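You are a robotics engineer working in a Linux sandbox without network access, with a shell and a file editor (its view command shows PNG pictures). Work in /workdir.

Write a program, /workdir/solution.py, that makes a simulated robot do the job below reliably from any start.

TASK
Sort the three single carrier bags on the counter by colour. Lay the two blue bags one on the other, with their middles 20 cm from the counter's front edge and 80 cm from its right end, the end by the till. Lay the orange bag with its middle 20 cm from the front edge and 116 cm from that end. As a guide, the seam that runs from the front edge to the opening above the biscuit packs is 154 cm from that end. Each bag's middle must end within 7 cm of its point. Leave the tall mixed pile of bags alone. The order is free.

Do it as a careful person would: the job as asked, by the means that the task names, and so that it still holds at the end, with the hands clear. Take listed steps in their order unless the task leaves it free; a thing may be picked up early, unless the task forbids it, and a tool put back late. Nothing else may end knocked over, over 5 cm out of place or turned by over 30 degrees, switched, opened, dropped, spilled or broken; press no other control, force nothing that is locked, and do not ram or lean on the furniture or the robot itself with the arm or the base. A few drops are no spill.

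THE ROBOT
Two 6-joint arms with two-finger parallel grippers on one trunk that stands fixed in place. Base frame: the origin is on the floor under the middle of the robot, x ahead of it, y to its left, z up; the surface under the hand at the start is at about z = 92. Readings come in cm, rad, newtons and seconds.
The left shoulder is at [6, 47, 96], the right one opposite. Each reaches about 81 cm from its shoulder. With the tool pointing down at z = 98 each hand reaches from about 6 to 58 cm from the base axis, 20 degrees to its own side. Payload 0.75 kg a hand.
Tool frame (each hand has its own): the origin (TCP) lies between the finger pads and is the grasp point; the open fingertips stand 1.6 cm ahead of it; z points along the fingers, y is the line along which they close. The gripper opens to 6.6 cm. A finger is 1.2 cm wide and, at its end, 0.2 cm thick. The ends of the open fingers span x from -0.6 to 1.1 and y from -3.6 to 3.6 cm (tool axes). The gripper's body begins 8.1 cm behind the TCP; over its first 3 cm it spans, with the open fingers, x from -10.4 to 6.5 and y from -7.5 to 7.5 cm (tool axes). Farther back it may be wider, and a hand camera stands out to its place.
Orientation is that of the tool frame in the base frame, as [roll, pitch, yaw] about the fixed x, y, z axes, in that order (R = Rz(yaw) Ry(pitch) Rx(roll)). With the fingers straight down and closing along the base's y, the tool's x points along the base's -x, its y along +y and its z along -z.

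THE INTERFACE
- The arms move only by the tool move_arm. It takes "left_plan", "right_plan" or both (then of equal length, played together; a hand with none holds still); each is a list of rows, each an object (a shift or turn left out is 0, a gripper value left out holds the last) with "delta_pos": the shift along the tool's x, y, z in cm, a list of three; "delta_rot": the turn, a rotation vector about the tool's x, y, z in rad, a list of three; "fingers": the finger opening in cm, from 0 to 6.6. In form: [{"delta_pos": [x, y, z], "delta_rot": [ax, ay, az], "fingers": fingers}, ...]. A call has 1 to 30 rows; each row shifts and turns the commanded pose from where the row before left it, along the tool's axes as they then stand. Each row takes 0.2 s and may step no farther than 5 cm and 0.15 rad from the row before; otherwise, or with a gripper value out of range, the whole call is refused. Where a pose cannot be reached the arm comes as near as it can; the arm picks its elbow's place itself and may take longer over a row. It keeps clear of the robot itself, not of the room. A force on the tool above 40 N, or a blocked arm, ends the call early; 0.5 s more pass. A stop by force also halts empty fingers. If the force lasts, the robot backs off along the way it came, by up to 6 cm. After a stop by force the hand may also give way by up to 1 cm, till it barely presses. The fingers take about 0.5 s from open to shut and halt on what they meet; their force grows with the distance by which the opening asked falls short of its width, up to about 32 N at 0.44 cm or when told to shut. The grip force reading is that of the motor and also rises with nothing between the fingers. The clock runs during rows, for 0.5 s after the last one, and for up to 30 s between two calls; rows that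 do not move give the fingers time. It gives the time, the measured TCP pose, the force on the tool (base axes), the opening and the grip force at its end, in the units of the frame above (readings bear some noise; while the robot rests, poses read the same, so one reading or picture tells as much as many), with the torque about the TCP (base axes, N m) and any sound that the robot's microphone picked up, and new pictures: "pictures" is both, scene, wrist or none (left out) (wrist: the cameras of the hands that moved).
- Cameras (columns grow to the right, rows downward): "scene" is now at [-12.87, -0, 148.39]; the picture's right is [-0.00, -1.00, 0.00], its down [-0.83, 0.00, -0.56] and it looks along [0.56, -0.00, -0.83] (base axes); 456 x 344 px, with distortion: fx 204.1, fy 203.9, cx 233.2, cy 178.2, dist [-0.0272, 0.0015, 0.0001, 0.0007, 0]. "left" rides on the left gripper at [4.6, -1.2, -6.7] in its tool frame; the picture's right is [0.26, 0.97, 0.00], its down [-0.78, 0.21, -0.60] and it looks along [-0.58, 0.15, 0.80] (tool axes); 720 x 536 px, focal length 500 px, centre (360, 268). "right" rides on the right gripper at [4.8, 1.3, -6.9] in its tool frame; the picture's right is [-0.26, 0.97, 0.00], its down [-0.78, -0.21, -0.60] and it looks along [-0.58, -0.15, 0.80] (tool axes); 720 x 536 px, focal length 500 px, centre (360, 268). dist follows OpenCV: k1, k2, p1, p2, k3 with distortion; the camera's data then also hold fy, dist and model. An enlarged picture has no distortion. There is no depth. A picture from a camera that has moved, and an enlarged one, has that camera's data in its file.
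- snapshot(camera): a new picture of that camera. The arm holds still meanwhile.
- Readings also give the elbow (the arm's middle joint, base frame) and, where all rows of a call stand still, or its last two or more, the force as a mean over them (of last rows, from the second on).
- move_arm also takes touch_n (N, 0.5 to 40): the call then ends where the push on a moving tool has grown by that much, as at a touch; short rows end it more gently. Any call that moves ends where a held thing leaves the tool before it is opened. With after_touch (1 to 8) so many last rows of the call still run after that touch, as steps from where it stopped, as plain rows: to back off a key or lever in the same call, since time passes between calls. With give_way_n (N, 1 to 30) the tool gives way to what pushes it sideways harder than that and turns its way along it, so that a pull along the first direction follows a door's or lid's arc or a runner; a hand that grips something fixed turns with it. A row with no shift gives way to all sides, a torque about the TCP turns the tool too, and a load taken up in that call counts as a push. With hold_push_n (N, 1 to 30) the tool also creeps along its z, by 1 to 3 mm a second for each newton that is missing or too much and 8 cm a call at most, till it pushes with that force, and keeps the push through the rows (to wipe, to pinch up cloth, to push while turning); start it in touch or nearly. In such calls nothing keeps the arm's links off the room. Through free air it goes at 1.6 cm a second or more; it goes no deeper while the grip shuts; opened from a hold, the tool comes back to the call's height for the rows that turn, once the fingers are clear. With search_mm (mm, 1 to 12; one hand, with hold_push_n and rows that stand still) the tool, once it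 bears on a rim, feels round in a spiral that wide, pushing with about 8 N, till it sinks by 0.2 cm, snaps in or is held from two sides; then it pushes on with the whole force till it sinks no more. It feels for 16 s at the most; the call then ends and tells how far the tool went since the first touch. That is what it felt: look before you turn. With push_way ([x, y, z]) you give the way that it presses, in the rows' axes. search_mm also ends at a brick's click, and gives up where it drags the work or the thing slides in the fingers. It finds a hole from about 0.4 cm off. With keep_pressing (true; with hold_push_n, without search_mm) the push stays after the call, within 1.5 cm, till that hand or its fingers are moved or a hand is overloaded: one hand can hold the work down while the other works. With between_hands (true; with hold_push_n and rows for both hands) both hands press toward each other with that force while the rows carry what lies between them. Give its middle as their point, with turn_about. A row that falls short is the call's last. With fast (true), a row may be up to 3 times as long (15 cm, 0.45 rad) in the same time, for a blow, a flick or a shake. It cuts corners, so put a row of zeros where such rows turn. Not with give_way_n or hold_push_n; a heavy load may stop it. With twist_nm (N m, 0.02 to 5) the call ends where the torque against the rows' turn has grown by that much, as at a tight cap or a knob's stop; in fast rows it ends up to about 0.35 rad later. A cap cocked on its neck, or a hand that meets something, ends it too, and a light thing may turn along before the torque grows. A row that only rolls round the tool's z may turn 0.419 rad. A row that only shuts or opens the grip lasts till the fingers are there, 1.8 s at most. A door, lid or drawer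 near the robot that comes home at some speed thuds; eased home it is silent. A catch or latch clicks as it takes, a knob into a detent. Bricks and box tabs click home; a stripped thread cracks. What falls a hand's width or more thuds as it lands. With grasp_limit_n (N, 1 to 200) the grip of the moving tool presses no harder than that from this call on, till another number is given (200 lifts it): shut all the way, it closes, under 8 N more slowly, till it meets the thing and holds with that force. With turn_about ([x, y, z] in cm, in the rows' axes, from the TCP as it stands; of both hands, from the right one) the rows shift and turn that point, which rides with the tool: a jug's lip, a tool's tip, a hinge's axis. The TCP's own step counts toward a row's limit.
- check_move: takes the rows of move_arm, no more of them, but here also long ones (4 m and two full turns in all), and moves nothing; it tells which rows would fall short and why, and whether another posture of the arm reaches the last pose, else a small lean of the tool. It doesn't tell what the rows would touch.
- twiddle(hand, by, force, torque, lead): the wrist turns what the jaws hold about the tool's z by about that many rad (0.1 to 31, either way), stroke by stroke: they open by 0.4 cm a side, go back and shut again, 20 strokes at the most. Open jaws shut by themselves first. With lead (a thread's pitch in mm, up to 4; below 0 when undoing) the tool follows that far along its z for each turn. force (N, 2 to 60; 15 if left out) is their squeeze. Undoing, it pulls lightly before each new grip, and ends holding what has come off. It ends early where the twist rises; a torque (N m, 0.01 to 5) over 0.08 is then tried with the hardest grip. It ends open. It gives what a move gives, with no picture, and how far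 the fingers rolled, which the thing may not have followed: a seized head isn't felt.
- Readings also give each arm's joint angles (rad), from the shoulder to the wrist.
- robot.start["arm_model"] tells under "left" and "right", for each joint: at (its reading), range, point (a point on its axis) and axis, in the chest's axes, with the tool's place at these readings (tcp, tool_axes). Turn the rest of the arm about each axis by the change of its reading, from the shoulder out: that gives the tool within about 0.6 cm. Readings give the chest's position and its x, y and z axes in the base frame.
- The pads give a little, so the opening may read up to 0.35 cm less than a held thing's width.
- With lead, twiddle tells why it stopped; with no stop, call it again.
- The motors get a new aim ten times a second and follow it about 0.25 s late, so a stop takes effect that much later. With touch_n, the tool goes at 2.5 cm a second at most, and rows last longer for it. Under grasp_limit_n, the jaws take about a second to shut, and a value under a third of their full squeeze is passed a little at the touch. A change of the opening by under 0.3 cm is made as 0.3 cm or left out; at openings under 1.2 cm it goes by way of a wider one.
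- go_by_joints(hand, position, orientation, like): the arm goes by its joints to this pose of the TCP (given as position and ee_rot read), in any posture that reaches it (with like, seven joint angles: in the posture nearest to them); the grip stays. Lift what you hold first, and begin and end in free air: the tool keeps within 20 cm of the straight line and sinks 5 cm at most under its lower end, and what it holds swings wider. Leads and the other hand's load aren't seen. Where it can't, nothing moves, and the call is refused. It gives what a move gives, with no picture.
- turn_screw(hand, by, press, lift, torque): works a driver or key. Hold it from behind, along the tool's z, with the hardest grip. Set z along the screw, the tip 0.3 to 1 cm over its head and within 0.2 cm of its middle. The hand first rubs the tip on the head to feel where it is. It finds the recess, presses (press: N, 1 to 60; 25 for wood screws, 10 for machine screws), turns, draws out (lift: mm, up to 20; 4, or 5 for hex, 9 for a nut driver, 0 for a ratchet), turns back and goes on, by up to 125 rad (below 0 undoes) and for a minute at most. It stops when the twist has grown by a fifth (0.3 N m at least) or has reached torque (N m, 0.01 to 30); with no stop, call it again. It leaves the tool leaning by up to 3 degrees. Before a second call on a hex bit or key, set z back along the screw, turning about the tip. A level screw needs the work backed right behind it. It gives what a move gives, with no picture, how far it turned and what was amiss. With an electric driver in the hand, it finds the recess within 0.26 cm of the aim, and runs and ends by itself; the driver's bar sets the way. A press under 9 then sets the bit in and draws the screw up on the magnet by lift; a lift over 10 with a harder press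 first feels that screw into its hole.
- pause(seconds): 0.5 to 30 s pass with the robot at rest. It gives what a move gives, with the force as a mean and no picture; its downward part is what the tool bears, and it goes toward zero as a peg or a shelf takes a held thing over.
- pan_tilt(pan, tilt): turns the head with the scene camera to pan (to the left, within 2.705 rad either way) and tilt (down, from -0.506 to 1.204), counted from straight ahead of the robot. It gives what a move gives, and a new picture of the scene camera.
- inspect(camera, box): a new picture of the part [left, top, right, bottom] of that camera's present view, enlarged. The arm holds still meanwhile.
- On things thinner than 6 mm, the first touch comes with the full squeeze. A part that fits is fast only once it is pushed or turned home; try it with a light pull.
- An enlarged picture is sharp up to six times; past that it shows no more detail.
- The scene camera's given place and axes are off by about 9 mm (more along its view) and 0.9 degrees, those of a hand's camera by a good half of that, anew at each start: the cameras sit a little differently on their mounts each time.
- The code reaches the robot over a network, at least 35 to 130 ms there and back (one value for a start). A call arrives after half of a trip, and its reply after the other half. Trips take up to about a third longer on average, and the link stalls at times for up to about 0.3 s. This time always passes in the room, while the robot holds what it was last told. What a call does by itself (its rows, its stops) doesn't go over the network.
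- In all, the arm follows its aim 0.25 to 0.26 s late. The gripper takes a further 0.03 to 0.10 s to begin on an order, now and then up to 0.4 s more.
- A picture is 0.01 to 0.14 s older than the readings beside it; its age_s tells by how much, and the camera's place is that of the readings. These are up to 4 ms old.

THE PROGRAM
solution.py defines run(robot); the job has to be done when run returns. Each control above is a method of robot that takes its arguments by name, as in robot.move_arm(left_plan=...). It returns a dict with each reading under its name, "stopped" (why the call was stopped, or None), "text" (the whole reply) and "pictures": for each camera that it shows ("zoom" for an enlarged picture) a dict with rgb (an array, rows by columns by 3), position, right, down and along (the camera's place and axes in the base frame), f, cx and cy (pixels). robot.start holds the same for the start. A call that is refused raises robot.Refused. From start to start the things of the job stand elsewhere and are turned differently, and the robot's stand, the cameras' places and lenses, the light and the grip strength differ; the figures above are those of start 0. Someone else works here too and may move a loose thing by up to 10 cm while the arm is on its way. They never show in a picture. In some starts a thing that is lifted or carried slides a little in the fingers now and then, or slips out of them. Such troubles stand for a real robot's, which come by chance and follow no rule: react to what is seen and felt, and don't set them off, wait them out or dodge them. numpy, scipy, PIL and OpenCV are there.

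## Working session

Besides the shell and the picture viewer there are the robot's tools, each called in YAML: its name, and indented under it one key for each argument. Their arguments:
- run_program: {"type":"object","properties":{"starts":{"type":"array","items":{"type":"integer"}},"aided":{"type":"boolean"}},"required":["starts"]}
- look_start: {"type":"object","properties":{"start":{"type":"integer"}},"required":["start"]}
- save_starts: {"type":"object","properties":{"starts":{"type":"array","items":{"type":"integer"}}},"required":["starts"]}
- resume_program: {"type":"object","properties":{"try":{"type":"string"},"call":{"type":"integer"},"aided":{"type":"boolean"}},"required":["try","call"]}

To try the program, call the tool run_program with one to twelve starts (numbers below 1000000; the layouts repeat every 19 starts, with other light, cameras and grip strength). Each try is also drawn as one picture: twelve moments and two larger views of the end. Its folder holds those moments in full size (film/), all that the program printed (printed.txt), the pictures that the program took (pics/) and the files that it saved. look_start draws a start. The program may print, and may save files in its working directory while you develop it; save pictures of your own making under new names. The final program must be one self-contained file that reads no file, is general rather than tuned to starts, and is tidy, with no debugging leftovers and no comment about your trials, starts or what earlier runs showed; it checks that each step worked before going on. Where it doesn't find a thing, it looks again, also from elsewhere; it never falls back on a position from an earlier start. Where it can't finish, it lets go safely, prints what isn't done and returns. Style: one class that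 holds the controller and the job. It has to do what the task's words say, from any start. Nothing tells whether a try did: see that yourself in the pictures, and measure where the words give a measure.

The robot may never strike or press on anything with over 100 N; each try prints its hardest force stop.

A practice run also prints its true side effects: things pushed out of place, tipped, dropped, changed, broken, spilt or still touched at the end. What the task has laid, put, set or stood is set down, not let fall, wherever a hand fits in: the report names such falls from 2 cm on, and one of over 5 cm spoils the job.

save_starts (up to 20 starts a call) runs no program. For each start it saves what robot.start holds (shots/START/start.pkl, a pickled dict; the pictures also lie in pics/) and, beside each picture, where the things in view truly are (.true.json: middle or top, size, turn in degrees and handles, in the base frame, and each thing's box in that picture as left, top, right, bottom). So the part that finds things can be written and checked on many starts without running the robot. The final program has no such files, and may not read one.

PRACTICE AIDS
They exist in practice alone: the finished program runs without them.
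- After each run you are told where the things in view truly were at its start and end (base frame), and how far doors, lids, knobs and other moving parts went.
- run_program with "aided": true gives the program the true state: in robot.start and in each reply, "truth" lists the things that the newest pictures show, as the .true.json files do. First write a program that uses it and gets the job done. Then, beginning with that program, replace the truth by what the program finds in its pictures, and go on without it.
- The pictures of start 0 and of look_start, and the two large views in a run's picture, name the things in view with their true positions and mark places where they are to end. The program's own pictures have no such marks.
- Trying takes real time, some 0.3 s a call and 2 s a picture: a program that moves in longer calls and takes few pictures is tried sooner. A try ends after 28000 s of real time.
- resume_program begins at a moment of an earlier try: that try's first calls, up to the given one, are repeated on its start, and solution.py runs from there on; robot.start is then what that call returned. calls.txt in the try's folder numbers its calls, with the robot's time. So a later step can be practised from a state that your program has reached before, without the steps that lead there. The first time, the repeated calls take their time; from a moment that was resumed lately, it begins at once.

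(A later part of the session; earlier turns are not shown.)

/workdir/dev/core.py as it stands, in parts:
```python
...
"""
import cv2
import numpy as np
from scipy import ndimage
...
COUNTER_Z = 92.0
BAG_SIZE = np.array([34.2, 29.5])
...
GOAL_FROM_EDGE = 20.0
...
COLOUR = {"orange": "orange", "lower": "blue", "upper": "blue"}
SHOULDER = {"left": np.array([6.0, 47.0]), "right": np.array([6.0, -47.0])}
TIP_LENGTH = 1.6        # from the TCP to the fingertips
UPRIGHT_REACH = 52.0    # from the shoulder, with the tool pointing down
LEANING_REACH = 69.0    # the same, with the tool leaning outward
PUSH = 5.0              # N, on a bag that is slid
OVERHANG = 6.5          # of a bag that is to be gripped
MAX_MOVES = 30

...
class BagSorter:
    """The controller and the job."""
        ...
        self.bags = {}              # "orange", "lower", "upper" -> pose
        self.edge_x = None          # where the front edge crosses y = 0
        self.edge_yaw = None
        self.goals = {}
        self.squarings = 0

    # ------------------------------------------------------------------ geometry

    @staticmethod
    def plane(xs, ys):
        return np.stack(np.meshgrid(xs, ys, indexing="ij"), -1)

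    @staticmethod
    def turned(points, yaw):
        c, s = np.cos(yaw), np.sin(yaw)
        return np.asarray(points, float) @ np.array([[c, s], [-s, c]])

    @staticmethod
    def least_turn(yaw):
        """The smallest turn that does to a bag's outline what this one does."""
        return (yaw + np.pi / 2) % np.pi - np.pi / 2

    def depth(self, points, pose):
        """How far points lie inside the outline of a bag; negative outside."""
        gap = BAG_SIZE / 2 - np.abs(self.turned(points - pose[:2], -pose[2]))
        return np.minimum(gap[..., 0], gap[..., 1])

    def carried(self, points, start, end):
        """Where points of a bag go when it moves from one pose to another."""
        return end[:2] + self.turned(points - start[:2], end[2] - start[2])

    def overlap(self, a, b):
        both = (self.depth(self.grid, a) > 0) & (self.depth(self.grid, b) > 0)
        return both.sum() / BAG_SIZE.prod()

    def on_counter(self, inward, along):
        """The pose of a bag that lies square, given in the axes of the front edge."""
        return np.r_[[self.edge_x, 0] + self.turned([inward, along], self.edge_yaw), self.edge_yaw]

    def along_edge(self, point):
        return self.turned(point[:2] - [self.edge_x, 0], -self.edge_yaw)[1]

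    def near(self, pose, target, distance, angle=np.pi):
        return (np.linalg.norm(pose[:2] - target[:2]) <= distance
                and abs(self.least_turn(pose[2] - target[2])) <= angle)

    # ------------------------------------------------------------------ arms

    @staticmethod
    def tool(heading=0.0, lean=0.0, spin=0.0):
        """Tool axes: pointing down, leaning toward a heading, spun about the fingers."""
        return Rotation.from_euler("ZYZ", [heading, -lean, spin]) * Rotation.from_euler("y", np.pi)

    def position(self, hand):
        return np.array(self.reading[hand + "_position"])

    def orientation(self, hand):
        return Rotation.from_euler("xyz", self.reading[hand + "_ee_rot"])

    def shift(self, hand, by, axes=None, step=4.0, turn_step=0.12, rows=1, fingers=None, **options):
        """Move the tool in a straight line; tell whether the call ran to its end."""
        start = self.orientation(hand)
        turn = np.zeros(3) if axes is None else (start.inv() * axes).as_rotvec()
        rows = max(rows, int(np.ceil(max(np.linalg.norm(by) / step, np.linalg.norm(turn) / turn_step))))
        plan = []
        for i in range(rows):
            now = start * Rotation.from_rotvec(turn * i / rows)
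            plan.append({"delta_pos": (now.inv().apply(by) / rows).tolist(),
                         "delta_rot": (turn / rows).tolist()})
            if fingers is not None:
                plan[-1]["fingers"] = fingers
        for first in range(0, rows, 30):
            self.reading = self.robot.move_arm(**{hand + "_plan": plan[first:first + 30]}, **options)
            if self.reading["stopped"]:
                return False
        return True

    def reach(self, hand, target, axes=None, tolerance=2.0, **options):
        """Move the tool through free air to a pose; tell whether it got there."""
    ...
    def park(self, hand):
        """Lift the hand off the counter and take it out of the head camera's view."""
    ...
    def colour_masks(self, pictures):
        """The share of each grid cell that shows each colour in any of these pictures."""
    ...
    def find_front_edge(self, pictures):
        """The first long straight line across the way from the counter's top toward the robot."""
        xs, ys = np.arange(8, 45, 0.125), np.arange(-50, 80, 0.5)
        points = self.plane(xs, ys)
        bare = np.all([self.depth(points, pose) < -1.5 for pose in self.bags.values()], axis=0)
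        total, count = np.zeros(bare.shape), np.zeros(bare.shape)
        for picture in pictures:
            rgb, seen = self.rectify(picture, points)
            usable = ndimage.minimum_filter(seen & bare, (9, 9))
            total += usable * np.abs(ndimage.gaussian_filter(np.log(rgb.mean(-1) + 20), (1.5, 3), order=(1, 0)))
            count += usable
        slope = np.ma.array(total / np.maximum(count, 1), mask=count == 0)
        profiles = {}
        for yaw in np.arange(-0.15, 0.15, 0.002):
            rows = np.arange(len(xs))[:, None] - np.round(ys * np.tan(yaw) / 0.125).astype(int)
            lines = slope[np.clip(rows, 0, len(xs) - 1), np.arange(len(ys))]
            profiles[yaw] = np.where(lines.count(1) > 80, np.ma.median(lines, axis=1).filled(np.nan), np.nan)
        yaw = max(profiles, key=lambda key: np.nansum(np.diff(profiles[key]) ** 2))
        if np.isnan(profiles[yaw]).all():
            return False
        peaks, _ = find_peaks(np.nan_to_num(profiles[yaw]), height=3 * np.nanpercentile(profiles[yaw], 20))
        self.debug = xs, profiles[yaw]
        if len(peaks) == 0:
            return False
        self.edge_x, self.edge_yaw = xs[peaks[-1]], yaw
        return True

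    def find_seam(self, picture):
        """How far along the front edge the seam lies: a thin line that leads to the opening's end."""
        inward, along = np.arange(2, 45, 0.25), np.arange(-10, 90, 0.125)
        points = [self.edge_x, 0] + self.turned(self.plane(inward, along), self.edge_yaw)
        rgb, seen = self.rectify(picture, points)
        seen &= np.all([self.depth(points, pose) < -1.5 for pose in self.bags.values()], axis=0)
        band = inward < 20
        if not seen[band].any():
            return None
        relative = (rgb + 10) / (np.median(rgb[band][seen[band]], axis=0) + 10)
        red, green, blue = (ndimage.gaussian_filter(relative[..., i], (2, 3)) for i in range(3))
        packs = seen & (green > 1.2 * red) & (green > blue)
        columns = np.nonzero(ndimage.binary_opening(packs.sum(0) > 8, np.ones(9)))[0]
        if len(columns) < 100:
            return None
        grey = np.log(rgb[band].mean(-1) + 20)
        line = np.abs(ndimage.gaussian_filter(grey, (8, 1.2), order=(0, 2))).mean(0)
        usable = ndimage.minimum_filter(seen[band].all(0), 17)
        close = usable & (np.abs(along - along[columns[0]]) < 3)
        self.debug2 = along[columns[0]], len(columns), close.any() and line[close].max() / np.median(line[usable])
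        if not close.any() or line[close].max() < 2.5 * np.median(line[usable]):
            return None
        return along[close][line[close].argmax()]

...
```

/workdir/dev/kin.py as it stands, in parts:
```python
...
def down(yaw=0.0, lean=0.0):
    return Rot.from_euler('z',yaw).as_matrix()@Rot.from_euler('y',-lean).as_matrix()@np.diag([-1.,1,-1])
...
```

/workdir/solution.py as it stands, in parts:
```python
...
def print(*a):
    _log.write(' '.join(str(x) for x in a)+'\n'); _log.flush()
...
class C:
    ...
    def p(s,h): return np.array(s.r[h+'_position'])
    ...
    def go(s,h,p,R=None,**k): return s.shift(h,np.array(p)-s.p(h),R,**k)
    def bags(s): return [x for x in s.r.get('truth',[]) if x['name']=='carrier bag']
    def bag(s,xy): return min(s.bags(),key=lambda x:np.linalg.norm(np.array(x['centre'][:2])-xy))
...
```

```bash
cd /workdir; python3 - <<'E'
s=open('dev/core.py').read()
s=s.replace("        self.debug = xs, profiles[yaw]\n","").replace("height=3 * np.nanp","height=5 * np.nanp")
s='\n'.join(l for l in s.split('\n') if 'self.debug2' not in l).replace("< 2.5 * np.median(line","< 5 * np.median(line")
s+='''
    # ------------------------------------------------------------------ moving a bag

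    def free_room(self, name, end):
        """For each grid cell, the room that a fingertip has there to hold this bag and no other."""
        pose = self.bags[name]
        room = np.minimum(self.depth(self.grid, pose),
                          ndimage.distance_transform_edt(self.masks[COLOUR[name]] > 0.5) - 0.3)
        for other in self.bags.keys() - {name}:
            room = np.minimum(room, -self.depth(self.grid, self.bags[other]))
        if name == "upper":
            room = np.minimum(room, -self.depth(self.carried(self.grid, pose, end), self.bags["lower"]))
        return room

    def choose_press(self, start, end, room):
        """The hand and the spot for a slide: with room round it, over the counter and in easy reach."""
        spots, room = self.grid[room > 1.2], room[room > 1.2]
        ends = self.carried(spots, start, end)
        inward = np.minimum(*(self.turned(p - [self.edge_x, 0], -self.edge_yaw)[:, 0] for p in (spots, ends)))
        merit = np.minimum(np.minimum(room, inward), 6) - 0.05 * np.linalg.norm(spots - start[:2], axis=1)
        choices = []
        for hand, shoulder in SHOULDER.items():
            far = np.maximum(*(np.linalg.norm(p - shoulder, axis=1) for p in (spots, ends)))
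            score = merit - 0.3 * np.maximum(far - UPRIGHT_REACH, 0)
            score[(far > LEANING_REACH) | (inward < 2.5)] = -np.inf
            if np.isfinite(score).any():
                choices.append((score.max(), hand, spots[score.argmax()], far[score.argmax()]))
        if not choices:
            raise RuntimeError("a bag lies where no fingertip can hold it")
        return max(choices, key=lambda choice: choice[0])[1:]

    def slide(self, name, end, start=None, room=None):
        """Press a fingertip on a bag and slide it to a pose, turning it on the way."""
        start = self.bags[name] if start is None else start
        turn = self.least_turn(end[2] - start[2])
        end = np.r_[end[:2], start[2] + turn]
        hand, spot, far = self.choose_press(start, end, self.free_room(name, end) if room is None else room)
        way = self.carried(spot, start, end) - spot
        outward = spot + way / 2 - SHOULDER[hand]
        heading = np.arctan2(outward[1], outward[0]) - turn / 2
        lean = np.clip(0.044 * (far - UPRIGHT_REACH), 0, 0.75)
        axes = self.tool(heading, lean, np.pi / 2 * np.sign(SHOULDER[hand][1]))
        touch = np.r_[spot, COUNTER_Z] - axes.apply([0, 0, TIP_LENGTH])
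        press = {"hold_push_n": PUSH, "push_way": axes.inv().apply([0, 0, -1]).tolist()}
        if (self.reach(hand, touch + [0, 0, 5], axes, fingers=0)
                and self.reach(hand, touch + [0, 0, 0.5], axes, rows=4)
                and self.shift(hand, np.zeros(3), rows=6, pictures="scene", **press)
                and self.position(hand)[2] < touch[2] + 1.5
                and self.undisturbed(name)):
            twisted = Rotation.from_euler("z", turn) * self.orientation(hand)
            self.shift(hand, np.r_[way, 0], twisted, step=1.2, turn_step=0.07, **press)
        self.park(hand)

    def holds_bag(self):
        return 0.07 < self.reading["right_opening"] < 1.0

    def draw_across(self):
        """Grip the upper bag where it overhangs, draw it over the lower bag and set it down."""
        hand, upper, lower = "right", self.bags["upper"], self.bags["lower"]

        def by_rim(bag, inward, left, height):
            return np.r_[bag[:2] + self.turned([inward - BAG_SIZE[0] / 2, left], bag[2]), COUNTER_Z + height]

        def jaws(heading, lean):
            return self.tool(self.edge_yaw + heading, lean, -np.pi / 2)

        axes = jaws(0, 0.78)
        if (self.reach(hand, by_rim(upper, 6, 0, 20), axes, fingers=6.6)
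                and self.reach(hand, by_rim(upper, -3, 0, 9), axes, pictures="scene")
                and self.undisturbed("upper")
                and self.reach(hand, by_rim(upper, -3, 0, 1), axes, step=2.5)
                and self.reach(hand, by_rim(upper, 2, 0, 0.6), axes, step=1.5)):
            self.shift(hand, np.zeros(3), fingers=0)
            path = self.carry_path(upper, lower, by_rim, jaws)
            if self.holds_bag() and all(self.reach(hand, place, turned, step=step) and self.holds_bag()
                                        for place, turned, step in path):
                self.reach(hand, np.r_[self.position(hand)[:2], COUNTER_Z + 2.5], step=1.0)
            self.shift(hand, np.zeros(3), fingers=3)
            self.shift(hand, np.r_[self.turned([-4, 1.5], self.edge_yaw), 2], step=1.5)
        self.squarings = 0
        self.park(hand)

    def carry_path(self, upper, lower, by_rim, jaws):
        return [(by_rim(upper, 2, 0, 4.5), None, 1.5),
                (by_rim(upper, 13, 2, 6), jaws(-0.17, 0.52), 1.2),
                (by_rim(lower, 7, -4, 6), jaws(-0.17, 0.44), 0.8),
                (by_rim(lower, 5, 0, 6), jaws(0.0, 0.44), 0.8)]

    def square_up(self):
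        """Bring the upper bag, which lies partly on the lower one, into line with it."""
        upper, lower = self.bags["upper"], self.bags["lower"]
        ahead, aside = self.turned(upper[:2] - lower[:2], -lower[2])

        def beside(distance):
            return np.r_[lower[:2] + self.turned([0, np.copysign(distance, aside)], lower[2]),
                         upper[2] + self.least_turn(lower[2] - upper[2])]

        self.squarings += 1
        if abs(ahead) > 4 or abs(self.least_turn(upper[2] - lower[2])) > 0.2:
            self.slide("upper", beside(np.clip(abs(aside), 8, 13)))
        else:
            # The lower bag is dragged along part of the way, so the slide goes past its middle.
            past = min(abs(aside), 12) - 5
            end = beside(0)
            end[:2] -= self.turned([0, np.copysign(past * 0.8, aside)], lower[2])
            self.slide("upper", end, room=self.free_room("upper", beside(4.5)))

    # ------------------------------------------------------------------ the job

    def next_move(self):
        """Make the move that the bags' poses call for; tell whether one was needed."""
        orange, lower, upper = (self.bags[name] for name in ("orange", "lower", "upper"))
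        goal = self.goals["blue"]
        if not self.near(orange, self.goals["orange"], 2, 0.12):
            self.slide("orange", self.goals["orange"])
        elif self.overlap(upper, lower) < 0.08:
            # Both wait to the right of the goal: the lower bag will be dragged toward it, and the
            # hand needs room beside its shoulder for the grip.
            bed = self.on_counter(GOAL_FROM_EDGE, self.along_edge(goal) - 6)
            ledge = self.on_counter(BAG_SIZE[0] / 2 - OVERHANG,
                                    min(self.along_edge(bed) - BAG_SIZE[1] - 4, SHOULDER["right"][1] - 17))
            if not self.near(upper, ledge, 1.8, 0.08):
                self.slide("upper", ledge)
            elif not self.near(lower, bed, 2, 0.1):
                self.slide("lower", bed)
            else:
                self.draw_across()
        elif not self.near(upper, lower, *((5.5, 0.2) if self.squarings < 4 else (8, 0.5))):
            self.square_up()
        else:
            stack = np.r_[(upper + lower)[:2] / 2, lower[2] + self.least_turn(upper[2] - lower[2]) / 2]
            if self.near(stack, goal, 1.5, 0.1):
                return False
            both = np.minimum(self.depth(self.grid, upper), self.depth(self.grid, lower))
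            self.slide("lower", goal, start=stack, room=both)
        return True

    def report(self):
        for name, pose in self.bags.items():
            if self.goals and not self.near(pose, self.goals[COLOUR[name]], 5):
                print(f"A {COLOUR[name]} bag was last seen away from its place.")

    def let_go(self):
        for hand in SHOULDER:
            try:
                self.shift(hand, np.zeros(3), fingers=6.6)
                self.park(hand)
            except (RuntimeError, self.robot.Refused) as trouble:
                print(f"The {hand} hand may not be clear: {trouble}.")

    def run(self):
        try:
            for hand in SHOULDER:
                self.park(hand)
            self.survey()
            for _ in range(MAX_MOVES):
                if not self.next_move():
                    print("Done: the blue bags lie stacked in their place and the orange bag in its own.")
                    return
                self.look()
            raise RuntimeError("the bags don't come to rest where they belong")
        except (RuntimeError, self.robot.Refused) as trouble:
            print(f"The bags are not sorted: {trouble}.")
            self.report()
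            self.let_go()


def run(robot):
    BagSorter(robot).run()
'''
open('dev/core.py','w').write(s)
E
cat > dev/hook.py <<'E'

# ---- development logging
import pickle
_log=open('log.txt','w')
def L(*a): _log.write(' '.join(str(x) for x in a)+'\n'); _log.flush()
np.set_printoptions(suppress=True,precision=1)
def _f(p): return '(%.1f %.1f %.0f)'%(p[0],p[1],np.degrees(p[2]))
def _truth(r):
    o=[]
    for t in r.get('truth',[]):
        if t['name']=='carrier bag':
            c=np.array(t['own_corners']); d=c[3]-c[0]+c[2]-c[1]
            o.append((-c[:,1].mean(),_f([*c.mean(0)[:2],np.arctan2(d[1],d[0])])+' z%.1f/%.1f o%.2f'%(c[:,2].min(),t['top_z'],t['lies_open'])))
    return ' '.join(x[1] for x in sorted(o))
class Dbg(BagSorter):
    def view(s,pan,tilt):
        r=s.robot.pan_tilt(pan=pan,tilt=tilt); s._r=r; return r['pictures']['scene']
    def look(s):
        super().look(); L('LOOK t=%.0f'%s._r['time'],*[k+_f(v) for k,v in s.bags.items()],'\n   TRUE' if _truth(s._r) else '',_truth(s._r))
    def survey(s):
        super().survey(); L('mount',np.degrees(s.mount[:3]),s.mount[3:],'edge',s.edge_x,np.degrees(s.edge_yaw).round(1),{k:_f(v) for k,v in s.goals.items()})
    def slide(s,name,end,**k):
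        L('SLIDE',name,_f(end),list(k)); super().slide(name,end,**k)
    def choose_press(s,*a):
        o=super().choose_press(*a); L('   press',o[0],o[1],'far %.0f'%o[2]); return o
    def draw_across(s):
        L('DRAW'); s._v=True; super().draw_across(); s._v=False
    def undisturbed(s,name):
        colour = COLOUR[name]
        before = np.any([s.depth(s.grid, pose) > -1.5 for pose in s.bags.values()], axis=0)
        before |= ndimage.binary_dilation(s.masks[colour] > 0.5)
        around = s.depth(s.grid, s.bags[name]) > -12
        now = s.colour_masks([s.reading["pictures"]["scene"]])[colour]
        o=super().undisturbed(name); L('   undisturbed',o,now[around & ~before].sum().round(1)); return o
    _v=False
    def shift(s,hand,by,*a,**k):
        t=s.position(hand)+by; o=super().shift(hand,by,*a,**k); r=s.reading
        extra=[l[:200] for l in r['text'].split('\n') if l and not l.startswith(('time','left_','right_','chest','head pan','left joints','right joints'))]
        if s._v or extra or not o or 'hold_push_n' in k or np.linalg.norm(t-s.position(hand))>2:
            L('     ',hand[0],t,'->',s.position(hand),'F',r[hand+'_contact_force'],'op',r[hand+'_opening'],r['stopped'] or '',extra or '')
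            if s._v and _truth(r): L('           ',_truth(r))
        return o
def run(robot):
    Dbg(robot).run()
E
cat dev/core.py dev/hook.py > solution.py; python3 -c "import ast;ast.parse(open('solution.py').read())"
```

```text
(no output)
```

run_program:
  starts: [0]
  aided: true

```text
start 0: the program ran to its end; ended at 436 s after 227 calls; force stops 0; side effects: none; picture: runs/017_start0/film.png
truly, at the start (base frame, cm): carrier bag middle [58.0, 6.0, 92.1], its own corners [[39.4, 20.7, 92.1], [39.4, -8.8, 92.1], [73.4, -8.8, 92.1], [73.4, 20.7, 92.1]], 100% lying open; packing counter top [64.0, -32.5, 92.0], turned -90.0 degrees; carrier bag middle [60.0, -29.0, 92.1], its own corners [[41.1, -14.6, 92.1], [41.6, -44.1, 92.1], [75.6, -43.5, 92.1], [75.1, -14.0, 92.1]], 100% lying open; carrier bag middle [43.0, -64.0, 92.1], its own corners [[24.0, -49.8, 92.1], [24.8, -79.3, 92.1], [58.8, -78.3, 92.1], [58.0, -48.8, 92.1]], 100% lying open; spares drawer middle [34.2, 14.0, 82.8], slid to 0.0 (shut 0.0, open 25.0); stationery drawer middle [34.2, -31.5, 82.8], slid to 0.0 (shut 0.0, open 25.0)
truly, at the end (base frame, cm): carrier bag middle [44.8, 6.3, 92.1], its own corners [[24.3, 18.1, 92.1], [28.6, -11.1, 92.1], [62.2, -6.1, 92.1], [57.9, 23.1, 92.1]], 100% lying open; packing counter top [64.0, -32.5, 92.0], turned -90.0 degrees; carrier bag middle [60.0, -29.0, 92.1], its own corners [[41.1, -14.6, 92.1], [41.6, -44.1, 92.1], [75.6, -43.5, 92.1], [75.1, -14.0, 92.1]], 100% lying open; carrier bag middle [43.0, -64.0, 92.1], its own corners [[24.0, -49.8, 92.1], [24.8, -79.3, 92.1], [58.8, -78.3, 92.1], [58.0, -48.8, 92.1]], 100% lying open
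truly, parts that move: spares drawer slides from 0 (shut) to 250 (open) mm: 0 at the start, 0 to 0 on the way, 0 at the end; stationery drawer slides from 0 (shut) to 250 (open) mm: 0 at the start, 0 to 0 on the way, 0 at the end
The bags are not sorted: the bags don't come to rest where they belong.
A blue bag was last seen away from its place.
A blue bag was last seen away from its place.
```

```bash
cd /workdir; head -60 runs/017_start0/log.txt | cut -c1-260
```

```text
LOOK t=6 orange(57.9 7.7 -0) lower(59.4 -27.3 1) upper(41.9 -61.6 1) 
   TRUE (56.4 5.9 0) z92.1/92.1 o1.00 (58.4 -29.1 1) z92.1/92.1 o1.00 (41.4 -64.0 2) z92.1/92.1 o1.00
LOOK t=16 orange(56.5 6.0 0) lower(58.4 -28.9 1) upper(41.4 -63.9 2) 
   TRUE (56.4 5.9 0) z92.1/92.1 o1.00 (58.4 -29.1 1) z92.1/92.1 o1.00 (41.4 -64.0 2) z92.1/92.1 o1.00
mount [ 0.4  1.  -0.5] [ 0.3  0.6 -0.4] edge 23.125 -0.1 {'blue': '(43.1 -30.2 -0)', 'orange': '(43.1 5.8 -0)'}
SLIDE orange (43.1 5.8 -0) []
   press left [46. 14.] far 52
      l [46.1 13.7 94.4] -> [46.2 13.5 93.9] F [4.6, -3.9, 10.4] op 0.0  
   undisturbed True 0.0
      l [32.9 13.4 93.9] -> [33.2 13.4 93.9] F [10.6, -10.1, 10.6] op 0.0  
LOOK t=36 orange(44.3 7.8 10) lower(58.4 -28.9 1) upper(41.4 -63.9 2) 
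   TRUE (44.2 7.7 10) z92.1/92.1 o1.00 (58.4 -29.1 1) z92.1/92.1 o1.00 (41.4 -64.0 2) z92.1/92.1 o1.00
SLIDE orange (43.1 5.8 -0) []
   press left [42. 11.] far 52
      l [42.1 10.8 94.6] -> [42.2 10.7 93.9] F [6.3, -7.1, 12.4] op 0.0  
   undisturbed True 0.0
      l [41.6  9.  93.9] -> [41.7  9.6 93.9] F [-10.4, 13.0, 4.7] op 0.0  
LOOK t=49 orange(43.8 6.7 12) lower(58.4 -28.9 1) upper(41.4 -63.9 2) 
   TRUE (43.8 6.7 12) z92.1/92.1 o1.00 (58.4 -29.1 1) z92.1/92.1 o1.00 (41.4 -64.0 2) z92.1/92.1 o1.00
SLIDE orange (43.1 5.8 -0) []
   press left [41.  9.] far 52
      l [41.2  8.6 94.5] -> [41.3  8.4 93.9] F [6.7, -6.4, 11.1] op 0.0  
   undisturbed True 0.0
      l [41.2  8.1 93.9] -> [41.2  8.4 93.9] F [-9.5, 13.3, 4.7] op 0.0  
LOOK t=63 orange(43.6 6.6 11) lower(58.4 -28.9 1) upper(41.4 -63.9 2) 
   TRUE (43.5 6.6 11) z92.1/92.1 o1.00 (58.4 -29.1 1) z92.1/92.1 o1.00 (41.4 -64.0 2) z92.1/92.1 o1.00
SLIDE orange (43.1 5.8 -0) []
   press left [41.  9.] far 52
      l [41.3  8.6 94.6] -> [41.4  8.4 93.9] F [2.2, -3.0, 11.2] op 0.0  
   undisturbed True 0.0
      l [41.5  8.1 93.9] -> [41.5  8.3 93.9] F [-12.6, 13.7, 1.6] op 0.0  
LOOK t=76 orange(43.6 6.6 10) lower(58.4 -28.9 1) upper(41.4 -63.9 2) 
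   TRUE (43.6 6.5 10) z92.1/92.1 o1.00 (58.4 -29.1 1) z92.1/92.1 o1.00 (41.4 -64.0 2) z92.1/92.1 o1.00
SLIDE orange (43.1 5.8 -0) []
   press left [41.  9.] far 52
      l [41.3  8.7 94.6] -> [41.5  8.4 93.9] F [10.8, -10.7, 15.2] op 0.0  
   undisturbed True 0.0
      l [41.5  8.2 93.9] -> [41.3  8.4 94. ] F [-5.0, 7.2, 7.4] op 0.0  
LOOK t=90 orange(43.5 6.4 10) lower(58.4 -28.9 1) upper(41.4 -63.9 2) 
   TRUE (43.5 6.4 10) z92.1/92.1 o1.00 (58.4 -29.1 1) z92.1/92.1 o1.00 (41.4 -64.0 2) z92.1/92.1 o1.00
SLIDE orange (43.1 5.8 -0) []
   press left [41.  9.] far 52
      l [41.1  8.8 94.6] -> [41.2  8.7 93.9] F [-1.1, 2.2, 8.4] op 0.0  
   undisturbed True 0.0
      l [41.3  8.5 93.9] -> [41.3  8.6 93.9] F [-11.3, 12.0, 5.6] op 0.0  
LOOK t=104 orange(43.5 6.4 10) lower(58.5 -28.9 1) upper(41.4 -63.9 2) 
   TRUE (43.5 6.3 10) z92.1/92.1 o1.00 (58.4 -29.1 1) z92.1/92.1 o1.00 (41.4 -64.0 2) z92.1/92.1 o1.00
SLIDE orange (43.1 5.8 -0) []
   press left [41.  9.] far 52
      l [41.2  8.8 94.6] -> [41.3  8.6 93.9] F [2.6, -0.9, 9.0] op 0.0  
   undisturbed True 0.0
      l [41.4  8.4 93.9] -> [41.3  8.5 94. ] F [-8.4, 9.0, 9.1] op 0.0  
LOOK t=118 orange(43.5 6.3 10) lower(58.4 -28.9 1) upper(41.4 -63.9 2) 
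   TRUE (43.5 6.2 10) z92.1/92.1 o1.00 (58.4 -29.1 1) z92.1/92.1 o1.00 (41.4 -64.0 2) z92.1/92.1 o1.00
SLIDE orange (43.1 5.8 -0) []
   press left [41.  9.] far 52
      l [41.1  8.8 94.3] -> [41.2  8.7 93.9] F [-3.2, 2.2, 6.3] op 0.0  
   undisturbed True 0.0
      l [41.3  8.6 93.9] -> [41.3  8.6 93.9] F [0.2, -1.2, 11.3] op 0.0  
LOOK t=131 orange(43.4 6.3 10) lower(58.4 -28.9 1) upper(41.4 -63.9 2) 
```

```bash
cd /workdir; cat > dev/x1.py <<'E'

def run(robot):
    s=Dbg(robot)
    def tr():
        o=[]
        for t in s.reading.get('truth',[]):
            if t['name']=='carrier bag':
                c=np.array(t['own_corners']); d=c[3]-c[0]+c[2]-c[1]; o.append([*c.mean(0)[:2],np.arctan2(d[1],d[0])])
        return np.array(o)
    T=tr(); T=T[np.argsort(-T[:,1])]
    S=BagSorter.shift
    for hand,b,off in (('left',T[0],[-12,8]),('right',T[2],[0,0])):
        spot=b[:2]+off
        sg=1
        for fingers,spin,push in ((0,0,5),(0,90,5),(1.5,0,5),(1.5,90,5),(6,0,5),(6,90,5),(3,0,9),(3,90,9)):
            o=spot-SHOULDER[hand]; turn=np.radians(15)*sg; sg=-sg
            axes=s.tool(np.arctan2(o[1],o[0])-turn/2,0,np.radians(spin)*np.sign(SHOULDER[hand][1]))
            S(s,hand,np.r_[spot,98]-s.position(hand),axes,fingers=fingers)
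            S(s,hand,np.r_[spot,94.1]-s.position(hand),axes,rows=4)
            S(s,hand,np.zeros(3),rows=6,hold_push_n=push,pictures='scene')
            A=tr(); a=A[np.linalg.norm(A[:,:2]-b[:2],axis=1).argmin()]; r0=s.orientation(hand)
            S(s,hand,np.zeros(3),Rotation.from_euler('z',turn)*s.orientation(hand),turn_step=0.05,hold_push_n=push,pictures='scene')
            A=tr(); c=A[np.linalg.norm(A[:,:2]-b[:2],axis=1).argmin()]
            L(hand,fingers,spin,push,'cmd %.0f tool %.0f bag %.0f'%(np.degrees(turn),np.degrees((s.orientation(hand)*r0.inv()).as_rotvec()[2]),np.degrees(c[2]-a[2])),'z',s.position(hand)[2])
            S(s,hand,[0,0,6],step=2)
        s.park(hand)
E
cat dev/core.py dev/hook.py dev/x1.py > solution.py
```

```text
(no output)
```

run_program:
  starts: [0,1,5]
  aided: true

```text
start 0: the program ran to its end; ended at 162 s after 84 calls; force stops 0; side effects: none; picture: runs/018_start0/film.png
truly, at the start (base frame, cm): carrier bag middle [58.0, 6.0, 92.1], its own corners [[39.4, 20.7, 92.1], [39.4, -8.8, 92.1], [73.4, -8.8, 92.1], [73.4, 20.7, 92.1]], 100% lying open; packing counter top [64.0, -32.5, 92.0], turned -90.0 degrees; carrier bag middle [60.0, -29.0, 92.1], its own corners [[41.1, -14.6, 92.1], [41.6, -44.1, 92.1], [75.6, -43.5, 92.1], [75.1, -14.0, 92.1]], 100% lying open; carrier bag middle [43.0, -64.0, 92.1], its own corners [[24.0, -49.8, 92.1], [24.8, -79.3, 92.1], [58.8, -78.3, 92.1], [58.0, -48.8, 92.1]], 100% lying open; spares drawer middle [34.2, 14.0, 82.8], slid to 0.0 (shut 0.0, open 25.0); stationery drawer middle [34.2, -31.5, 82.8], slid to 0.0 (shut 0.0, open 25.0)
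truly, at the end (base frame, cm): carrier bag middle [58.3, 6.1, 92.1], its own corners [[40.0, 21.2, 92.1], [39.5, -8.3, 92.1], [73.5, -8.9, 92.1], [74.0, 20.6, 92.1]], 100% lying open; packing counter top [64.0, -32.5, 92.0], turned -90.0 degrees; carrier bag middle [60.0, -29.0, 92.1], its own corners [[41.1, -14.6, 92.1], [41.6, -44.1, 92.1], [75.6, -43.5, 92.1], [75.1, -14.0, 92.1]], 100% lying open; carrier bag middle [43.6, -64.6, 92.1], its own corners [[24.1, -51.2, 92.1], [26.0, -80.6, 92.1], [59.9, -78.3, 92.1], [57.9, -48.9, 92.1]], 100% lying open
truly, parts that move: spares drawer slides from 0 (shut) to 250 (open) mm: 0 at the start, 0 to 0 on the way, 0 at the end; stationery drawer slides from 0 (shut) to 250 (open) mm: 0 at the start, 0 to 0 on the way, 0 at the end; cleaning drawer slides from 0 (shut) to 250 (open) mm: 0 at the start, 0 to 0 on the way, 0 at the end

start 1: the program ran to its end; ended at 167 s after 84 calls; force stops 0; side effects: none; picture: runs/018_start1/film.png
truly, at the start (base frame, cm): carrier bag middle [58.0, 1.0, 92.1], its own corners [[39.4, 15.7, 92.1], [39.4, -13.7, 92.1], [73.4, -13.8, 92.1], [73.4, 15.7, 92.1]], 100% lying open; packing counter top [64.0, -37.5, 92.0], turned -90.0 degrees; carrier bag middle [60.0, -34.0, 92.1], its own corners [[41.1, -19.6, 92.1], [41.7, -49.1, 92.1], [75.6, -48.5, 92.1], [75.1, -19.0, 92.1]], 100% lying open; carrier bag middle [43.0, -69.0, 92.1], its own corners [[24.0, -54.8, 92.1], [24.8, -84.3, 92.1], [58.8, -83.3, 92.1], [58.0, -53.8, 92.1]], 100% lying open; stationery drawer middle [34.2, -36.5, 82.8], slid to 0.0 (shut 0.0, open 25.0)
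truly, at the end (base frame, cm): carrier bag middle [58.5, 1.9, 92.1], its own corners [[39.3, 15.3, 92.1], [40.7, -13.9, 92.1], [74.7, -11.9, 92.1], [72.9, 17.6, 92.1]], 100% lying open; packing counter top [64.0, -37.5, 92.0], turned -90.0 degrees; carrier bag middle [59.9, -33.6, 92.1], its own corners [[41.5, -18.6, 92.1], [41.0, -48.1, 92.1], [75.0, -48.6, 92.1], [75.5, -19.1, 92.1]], 100% lying open; carrier bag middle [43.2, -68.3, 92.1], its own corners [[20.0, -63.6, 92.1], [33.4, -89.9, 92.1], [63.6, -74.5, 92.1], [49.9, -48.4, 92.1]], 100% lying open
truly, parts that move: stationery drawer slides from 0 (shut) to 250 (open) mm: 0 at the start, 0 to 0 on the way, 0 at the end; spares drawer slides from 0 (shut) to 250 (open) mm: 0 at the start, 0 to 0 on the way, 0 at the end; cleaning drawer slides from 0 (shut) to 250 (open) mm: 0 at the start, 0 to 0 on the way, 0 at the end

start 5: the program ran to its end; ended at 160 s after 84 calls; force stops 0; side effects: none; picture: runs/018_start5/film.png
truly, at the start (base frame, cm): carrier bag middle [58.0, -4.0, 92.1], its own corners [[39.4, 10.7, 92.1], [39.4, -18.7, 92.1], [73.4, -18.8, 92.1], [73.4, 10.7, 92.1]], 100% lying open; packing counter top [64.0, -42.5, 92.0], turned -90.0 degrees; carrier bag middle [60.0, -39.0, 92.1], its own corners [[41.1, -24.6, 92.1], [41.7, -54.1, 92.1], [75.6, -53.5, 92.1], [75.1, -24.0, 92.1]], 100% lying open; carrier bag middle [43.0, -74.0, 92.1], its own corners [[24.0, -59.8, 92.1], [24.8, -89.3, 92.1], [58.8, -88.3, 92.1], [58.0, -58.8, 92.1]], 100% lying open; stationery drawer middle [34.2, -41.5, 82.8], slid to 0.0 (shut 0.0, open 25.0)
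truly, at the end (base frame, cm): carrier bag middle [58.2, -6.8, 92.1], its own corners [[42.5, 10.7, 92.1], [37.4, -18.2, 92.1], [70.9, -23.9, 92.1], [75.9, 5.1, 92.1]], 100% lying open; packing counter top [64.0, -42.5, 92.0], turned -90.0 degrees; carrier bag middle [60.0, -39.0, 92.1], its own corners [[41.2, -24.6, 92.1], [41.6, -54.1, 92.1], [75.6, -53.5, 92.1], [75.2, -24.0, 92.1]], 100% lying open; carrier bag middle [42.9, -73.1, 92.1], its own corners [[22.0, -61.8, 92.1], [27.1, -90.9, 92.1], [60.6, -85.0, 92.1], [55.5, -56.0, 92.1]], 100% lying open
truly, parts that move: stationery drawer slides from 0 (shut) to 250 (open) mm: 0 at the start, 0 to 0 on the way, 0 at the end; spares drawer slides from 0 (shut) to 250 (open) mm: 0 at the start, 0 to 0 on the way, 0 at the end; cleaning drawer slides from 0 (shut) to 250 (open) mm: 0 at the start, 0 to 0 on the way, 0 at the end
```

```bash
cd /workdir; paste runs/018_start0/log.txt runs/018_start1/log.txt runs/018_start5/log.txt
```

```text
left 0 0 5 cmd 15 tool 15 bag -0 z 93.89	left 0 0 5 cmd 15 tool 14 bag 2 z 93.88	left 0 0 5 cmd 15 tool 14 bag -0 z 93.72
left 0 90 5 cmd -15 tool -15 bag -0 z 93.89	left 0 90 5 cmd -15 tool -15 bag -1 z 93.89	left 0 90 5 cmd -15 tool -15 bag 0 z 93.77
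left 1.5 0 5 cmd 15 tool 14 bag 1 z 93.93	left 1.5 0 5 cmd 15 tool 14 bag 1 z 93.89	left 1.5 0 5 cmd 15 tool 14 bag 0 z 93.72
left 1.5 90 5 cmd -15 tool -14 bag -1 z 93.95	left 1.5 90 5 cmd -15 tool -15 bag -0 z 93.92	left 1.5 90 5 cmd -15 tool -15 bag -3 z 93.74
left 6 0 5 cmd 15 tool 15 bag 1 z 94.08	left 6 0 5 cmd 15 tool 15 bag 1 z 93.92	left 6 0 5 cmd 15 tool 14 bag 2 z 93.73
left 6 90 5 cmd -15 tool -15 bag -1 z 94.07	left 6 90 5 cmd -15 tool -14 bag -1 z 93.99	left 6 90 5 cmd -15 tool -14 bag -5 z 93.77
left 3 0 9 cmd 15 tool 15 bag 1 z 93.98	left 3 0 9 cmd 15 tool 14 bag 7 z 93.9	left 3 0 9 cmd 15 tool 14 bag 7 z 93.73
left 3 90 9 cmd -15 tool -15 bag -0 z 93.91	left 3 90 9 cmd -15 tool -15 bag -1 z 93.93	left 3 90 9 cmd -15 tool -14 bag -9 z 93.72
right 0 0 5 cmd 15 tool 15 bag 0 z 93.74	      l [ 44.4   8.9 106. ] -> [ 44.5   9.  103.7] F [-6.4, 6.4, -0.8] op 3.0  ['left hand out of reach, approached as far as the arm can: row 3 (row 3: the arm is stretched; short by 2.2 cm and 0.0 rad)']	      l [ 44.2   4.1 106. ] -> [44.2  4.1 95.7] F [-9.2, 10.5, -1.3] op 3.01  ['left hand out of reach, approached as far as the arm can: row 1 (row 1: the arm is stretched; short by 1.8 cm and 0.0 rad)']
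right 0 90 5 cmd -15 tool -15 bag -0 z 93.75	right 0 0 5 cmd 15 tool 15 bag -0 z 93.75	right 0 0 5 cmd 15 tool 15 bag 0 z 93.67
right 1.5 0 5 cmd 15 tool 14 bag 5 z 93.79	right 0 90 5 cmd -15 tool -15 bag -0 z 93.73	right 0 90 5 cmd -15 tool -15 bag -0 z 93.7
right 1.5 90 5 cmd -15 tool -15 bag -2 z 93.77	right 1.5 0 5 cmd 15 tool 15 bag 8 z 93.76	right 1.5 0 5 cmd 15 tool 15 bag 3 z 93.73
right 6 0 5 cmd 15 tool 15 bag 4 z 93.82	right 1.5 90 5 cmd -15 tool -15 bag -0 z 93.74	right 1.5 90 5 cmd -15 tool -15 bag -1 z 93.7
right 6 90 5 cmd -15 tool -14 bag -6 z 93.82	right 6 0 5 cmd 15 tool 15 bag 12 z 93.78	right 6 0 5 cmd 15 tool 15 bag 0 z 93.79
right 3 0 9 cmd 15 tool 14 bag 6 z 93.78	right 6 90 5 cmd -15 tool -15 bag -3 z 93.9	right 6 90 5 cmd -15 tool -15 bag -1 z 93.8
right 3 90 9 cmd -15 tool -15 bag -5 z 93.81	right 3 0 9 cmd 15 tool 15 bag 6 z 93.77	right 3 0 9 cmd 15 tool 15 bag 5 z 93.73
	right 3 90 9 cmd -15 tool -15 bag -0 z 93.79	right 3 90 9 cmd -15 tool -15 bag -1 z 93.76
```

```bash
cd /workdir; python3 - <<'E'
s=open('dev/core.py').read()
a=s.index("    def choose_press("); b=s.index("    def holds_bag(")
s=s[:a]+'''    @staticmethod
    def swing(levers, ways):
        """How far a bag turns when a spot at this lever from its middle is dragged this way."""
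        lever = np.linalg.norm(levers, axis=1)
        angle = np.arctan2(levers[:, 1], levers[:, 0]) - np.arctan2(ways[:, 1], ways[:, 0])
        angle = (angle + np.pi) % (2 * np.pi) - np.pi
        fading = np.exp(-np.linalg.norm(ways, axis=1) * lever / (DRAG_RADIUS ** 2 + lever ** 2))
        return 2 * np.arctan(np.tan(angle / 2) * fading) - angle

    def choose_press(self, start, end, room):
        """The hand and the spot for a slide.

        The bag pivots under the fingertip, so the spot decides how it turns. The spot also needs
        room round it, the counter below it and a hand that reaches it.
        """
        spots, room = self.grid[room > 1.2], room[room > 1.2]
        ends = self.carried(spots, start, end)
        levers = spots - start[:2]
        lever = np.linalg.norm(levers, axis=1)
        miss = np.abs(self.swing(levers, ends - spots) - (end[2] - start[2])) * np.hypot(lever, DRAG_RADIUS)
        inward = np.minimum(*(self.turned(p - [self.edge_x, 0], -self.edge_yaw)[:, 0] for p in (spots, ends)))
        merit = 1.5 * np.minimum(np.minimum(room, inward - 2), 3.5) - miss - 0.03 * lever
        choices = []
        for hand, shoulder in SHOULDER.items():
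            far = np.maximum(*(np.linalg.norm(p - shoulder, axis=1) for p in (spots, ends)))
            score = merit - 0.15 * np.maximum(far - UPRIGHT_REACH, 0)
            score[(far > LEANING_REACH) | (inward < 2.5)] = -np.inf
            if np.isfinite(score).any():
                choices.append((score.max(), hand, spots[score.argmax()], far[score.argmax()]))
        if not choices:
            raise RuntimeError("a bag lies where no fingertip can hold it")
        return max(choices, key=lambda choice: choice[0])[1:]

    def slide(self, name, end, start=None, room=None):
        """Press a fingertip on a bag and slide it to a pose."""
        start = self.bags[name] if start is None else start
        end = np.r_[end[:2], start[2] + self.least_turn(end[2] - start[2])]
        hand, spot, far = self.choose_press(start, end, self.free_room(name, end) if room is None else room)
        way = self.carried(spot, start, end) - spot
        outward = spot + way / 2 - SHOULDER[hand]
        axes = self.tool(np.arctan2(outward[1], outward[0]), 0.044 * max(far - UPRIGHT_REACH, 0))
        touch = np.r_[spot, COUNTER_Z] - axes.apply([0, 0, TIP_LENGTH])
        press = {"hold_push_n": PUSH, "push_way": axes.inv().apply([0, 0, -1]).tolist()}
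        if (self.reach(hand, touch + [0, 0, 5], axes, fingers=0)
                and self.reach(hand, touch + [0, 0, 0.5], axes, rows=4)
                and self.shift(hand, np.zeros(3), rows=6, pictures="scene", **press)
                and self.position(hand)[2] < touch[2] + 1.5
                and self.undisturbed(name)):
            self.shift(hand, np.r_[way, 0], step=1.2, **press)
        self.park(hand)

'''+s[b:]
a=s.index("    def square_up("); b=s.index("    def report(")
s=s[:a]+'''    def square_up(self):
        """Slide the upper bag, which lies partly on the lower one, into line with it.

        The fingertip needs a strip of the upper bag with bare counter below it, so the two end a
        little apart. The more they overlap, the more the lower one is dragged along, and the
        farther the slide has to go.
        """
        upper, lower = self.bags["upper"], self.bags["lower"]
        aside = self.turned(upper[:2] - lower[:2], -lower[2])[1]

        def beside(distance):
            return np.r_[lower[:2] + self.turned([0, np.copysign(distance, aside)], lower[2]),
                         upper[2] + self.least_turn(lower[2] - upper[2])]

        gain = np.interp(self.overlap(upper, lower), [0.55, 0.75], [1, 2])
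        self.slide("upper", upper + gain * (beside(3) - upper), room=self.free_room("upper", beside(4.5)))

    # ------------------------------------------------------------------ the job

    def needs(self, step, pose, target, distance, angle):
        """Whether a step is still to be done. Each try makes it less particular about the angle."""
        if self.near(pose, target, distance, angle * min(1 + 0.4 * self.tries[step], 3)):
            return False
        self.tries[step] += 1
        return True

    def next_move(self):
        """Make the move that the bags' poses call for; tell whether one was needed."""
        orange, lower, upper = (self.bags[name] for name in ("orange", "lower", "upper"))
        goal = self.goals["blue"]
        if self.needs("orange", orange, self.goals["orange"], 2, 0.07):
            self.slide("orange", self.goals["orange"])
        elif self.overlap(upper, lower) < 0.08:
            # Both wait to the right of the goal: the lower bag will be dragged toward it, and the
            # hand needs room beside its shoulder for the grip.
            bed = self.on_counter(GOAL_FROM_EDGE, self.along_edge(goal) - 6)
            ledge = self.on_counter(BAG_SIZE[0] / 2 - OVERHANG,
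                                    min(self.along_edge(bed) - BAG_SIZE[1] - 4, SHOULDER["right"][1] - 17))
            if self.needs("ledge", upper, ledge, 1.8, 0.08):
                self.slide("upper", ledge)
            elif self.needs("bed", lower, bed, 2, 0.08):
                self.slide("lower", bed)
            else:
                self.draw_across()
        elif self.needs("square", upper, lower, 5.5 if self.tries["square"] < 4 else 8, 0.1):
            self.square_up()
        else:
            stack = np.r_[(upper + lower)[:2] / 2, lower[2] + self.least_turn(upper[2] - lower[2]) / 2]
            if not self.needs("stack", stack, goal, 1.5, 0.07):
                return False
            both = np.minimum(self.depth(self.grid, upper), self.depth(self.grid, lower))
            self.slide("lower", goal, start=stack, room=both)
        return True

'''+s[b:]
s=s.replace("        self.squarings = 0\n        self.park(hand)","        self.park(hand)").replace("        self.squarings = 0\n","        self.tries = Counter()\n")
s=s.replace("import cv2\n","from collections import Counter\n\nimport cv2\n")
s=s.replace("LEANING_REACH = 69.0","LEANING_REACH = 68.0").replace("OVERHANG = 6.5 ","DRAG_RADIUS = 16.0      # friction resists a bag's turning as if it acted this far from its middle\nOVERHANG = 6.5 ")
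s=s.replace("step=4.0, turn_step=0.12, ","step=4.0, ").replace("/ turn_step","/ 0.12").replace("MAX_MOVES = 30","MAX_MOVES = 14")
open('dev/core.py','w').write(s)
h=open('dev/hook.py').read()
h=h.replace("L('   press',o[0],o[1],'far %.0f'%o[2])","L('   press',o[0],o[1],'far %.0f'%o[2],'lever',o[1]-a[0][:2],'way',s.carried(o[1],a[0],a[1])-o[1],'swing',np.degrees(s.swing((o[1]-a[0][:2])[None],(s.carried(o[1],a[0],a[1])-o[1])[None])))")
open('dev/hook.py','w').write(h)
E
cat dev/core.py dev/hook.py > solution.py
```

```text
(no output)
```

run_program:
  starts: [0]
  aided: true

```text
start 0: the program ran to its end; ended at 248 s after 124 calls; force stops 0; side effects: none; picture: runs/019_start0/film.png
truly, at the start (base frame, cm): carrier bag middle [58.0, 6.0, 92.1], its own corners [[39.4, 20.7, 92.1], [39.4, -8.8, 92.1], [73.4, -8.8, 92.1], [73.4, 20.7, 92.1]], 100% lying open; packing counter top [64.0, -32.5, 92.0], turned -90.0 degrees; carrier bag middle [60.0, -29.0, 92.1], its own corners [[41.1, -14.6, 92.1], [41.6, -44.1, 92.1], [75.6, -43.5, 92.1], [75.1, -14.0, 92.1]], 100% lying open; carrier bag middle [43.0, -64.0, 92.1], its own corners [[24.0, -49.8, 92.1], [24.8, -79.3, 92.1], [58.8, -78.3, 92.1], [58.0, -48.8, 92.1]], 100% lying open; spares drawer middle [34.2, 14.0, 82.8], slid to 0.0 (shut 0.0, open 25.0); stationery drawer middle [34.2, -31.5, 82.8], slid to 0.0 (shut 0.0, open 25.0)
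truly, at the end (base frame, cm): carrier bag middle [44.3, 6.7, 92.1], its own corners [[24.5, 19.7, 92.1], [27.2, -9.7, 92.1], [61.0, -6.6, 92.1], [58.3, 22.8, 92.1]], 100% lying open; packing counter top [64.0, -32.5, 92.0], turned -90.0 degrees; carrier bag middle [45.2, -29.8, 92.1], its own corners [[23.2, -21.0, 92.1], [32.5, -48.9, 92.1], [64.2, -39.5, 92.1], [55.5, -12.4, 92.1]], 100% lying open; carrier bag middle [46.3, -32.1, 92.3], its own corners [[27.3, -18.0, 92.3], [28.7, -47.3, 92.3], [61.3, -46.4, 92.1], [61.3, -17.0, 92.3]], 100% lying open
truly, parts that move: spares drawer slides from 0 (shut) to 250 (open) mm: 0 at the start, 0 to 0 on the way, 0 at the end; stationery drawer slides from 0 (shut) to 250 (open) mm: 0 at the start, 0 to 0 on the way, 0 at the end; cleaning drawer slides from 0 (shut) to 250 (open) mm: 0 at the start, 0 to 0 on the way, 0 at the end
The bags are not sorted: the bags don't come to rest where they belong.
```

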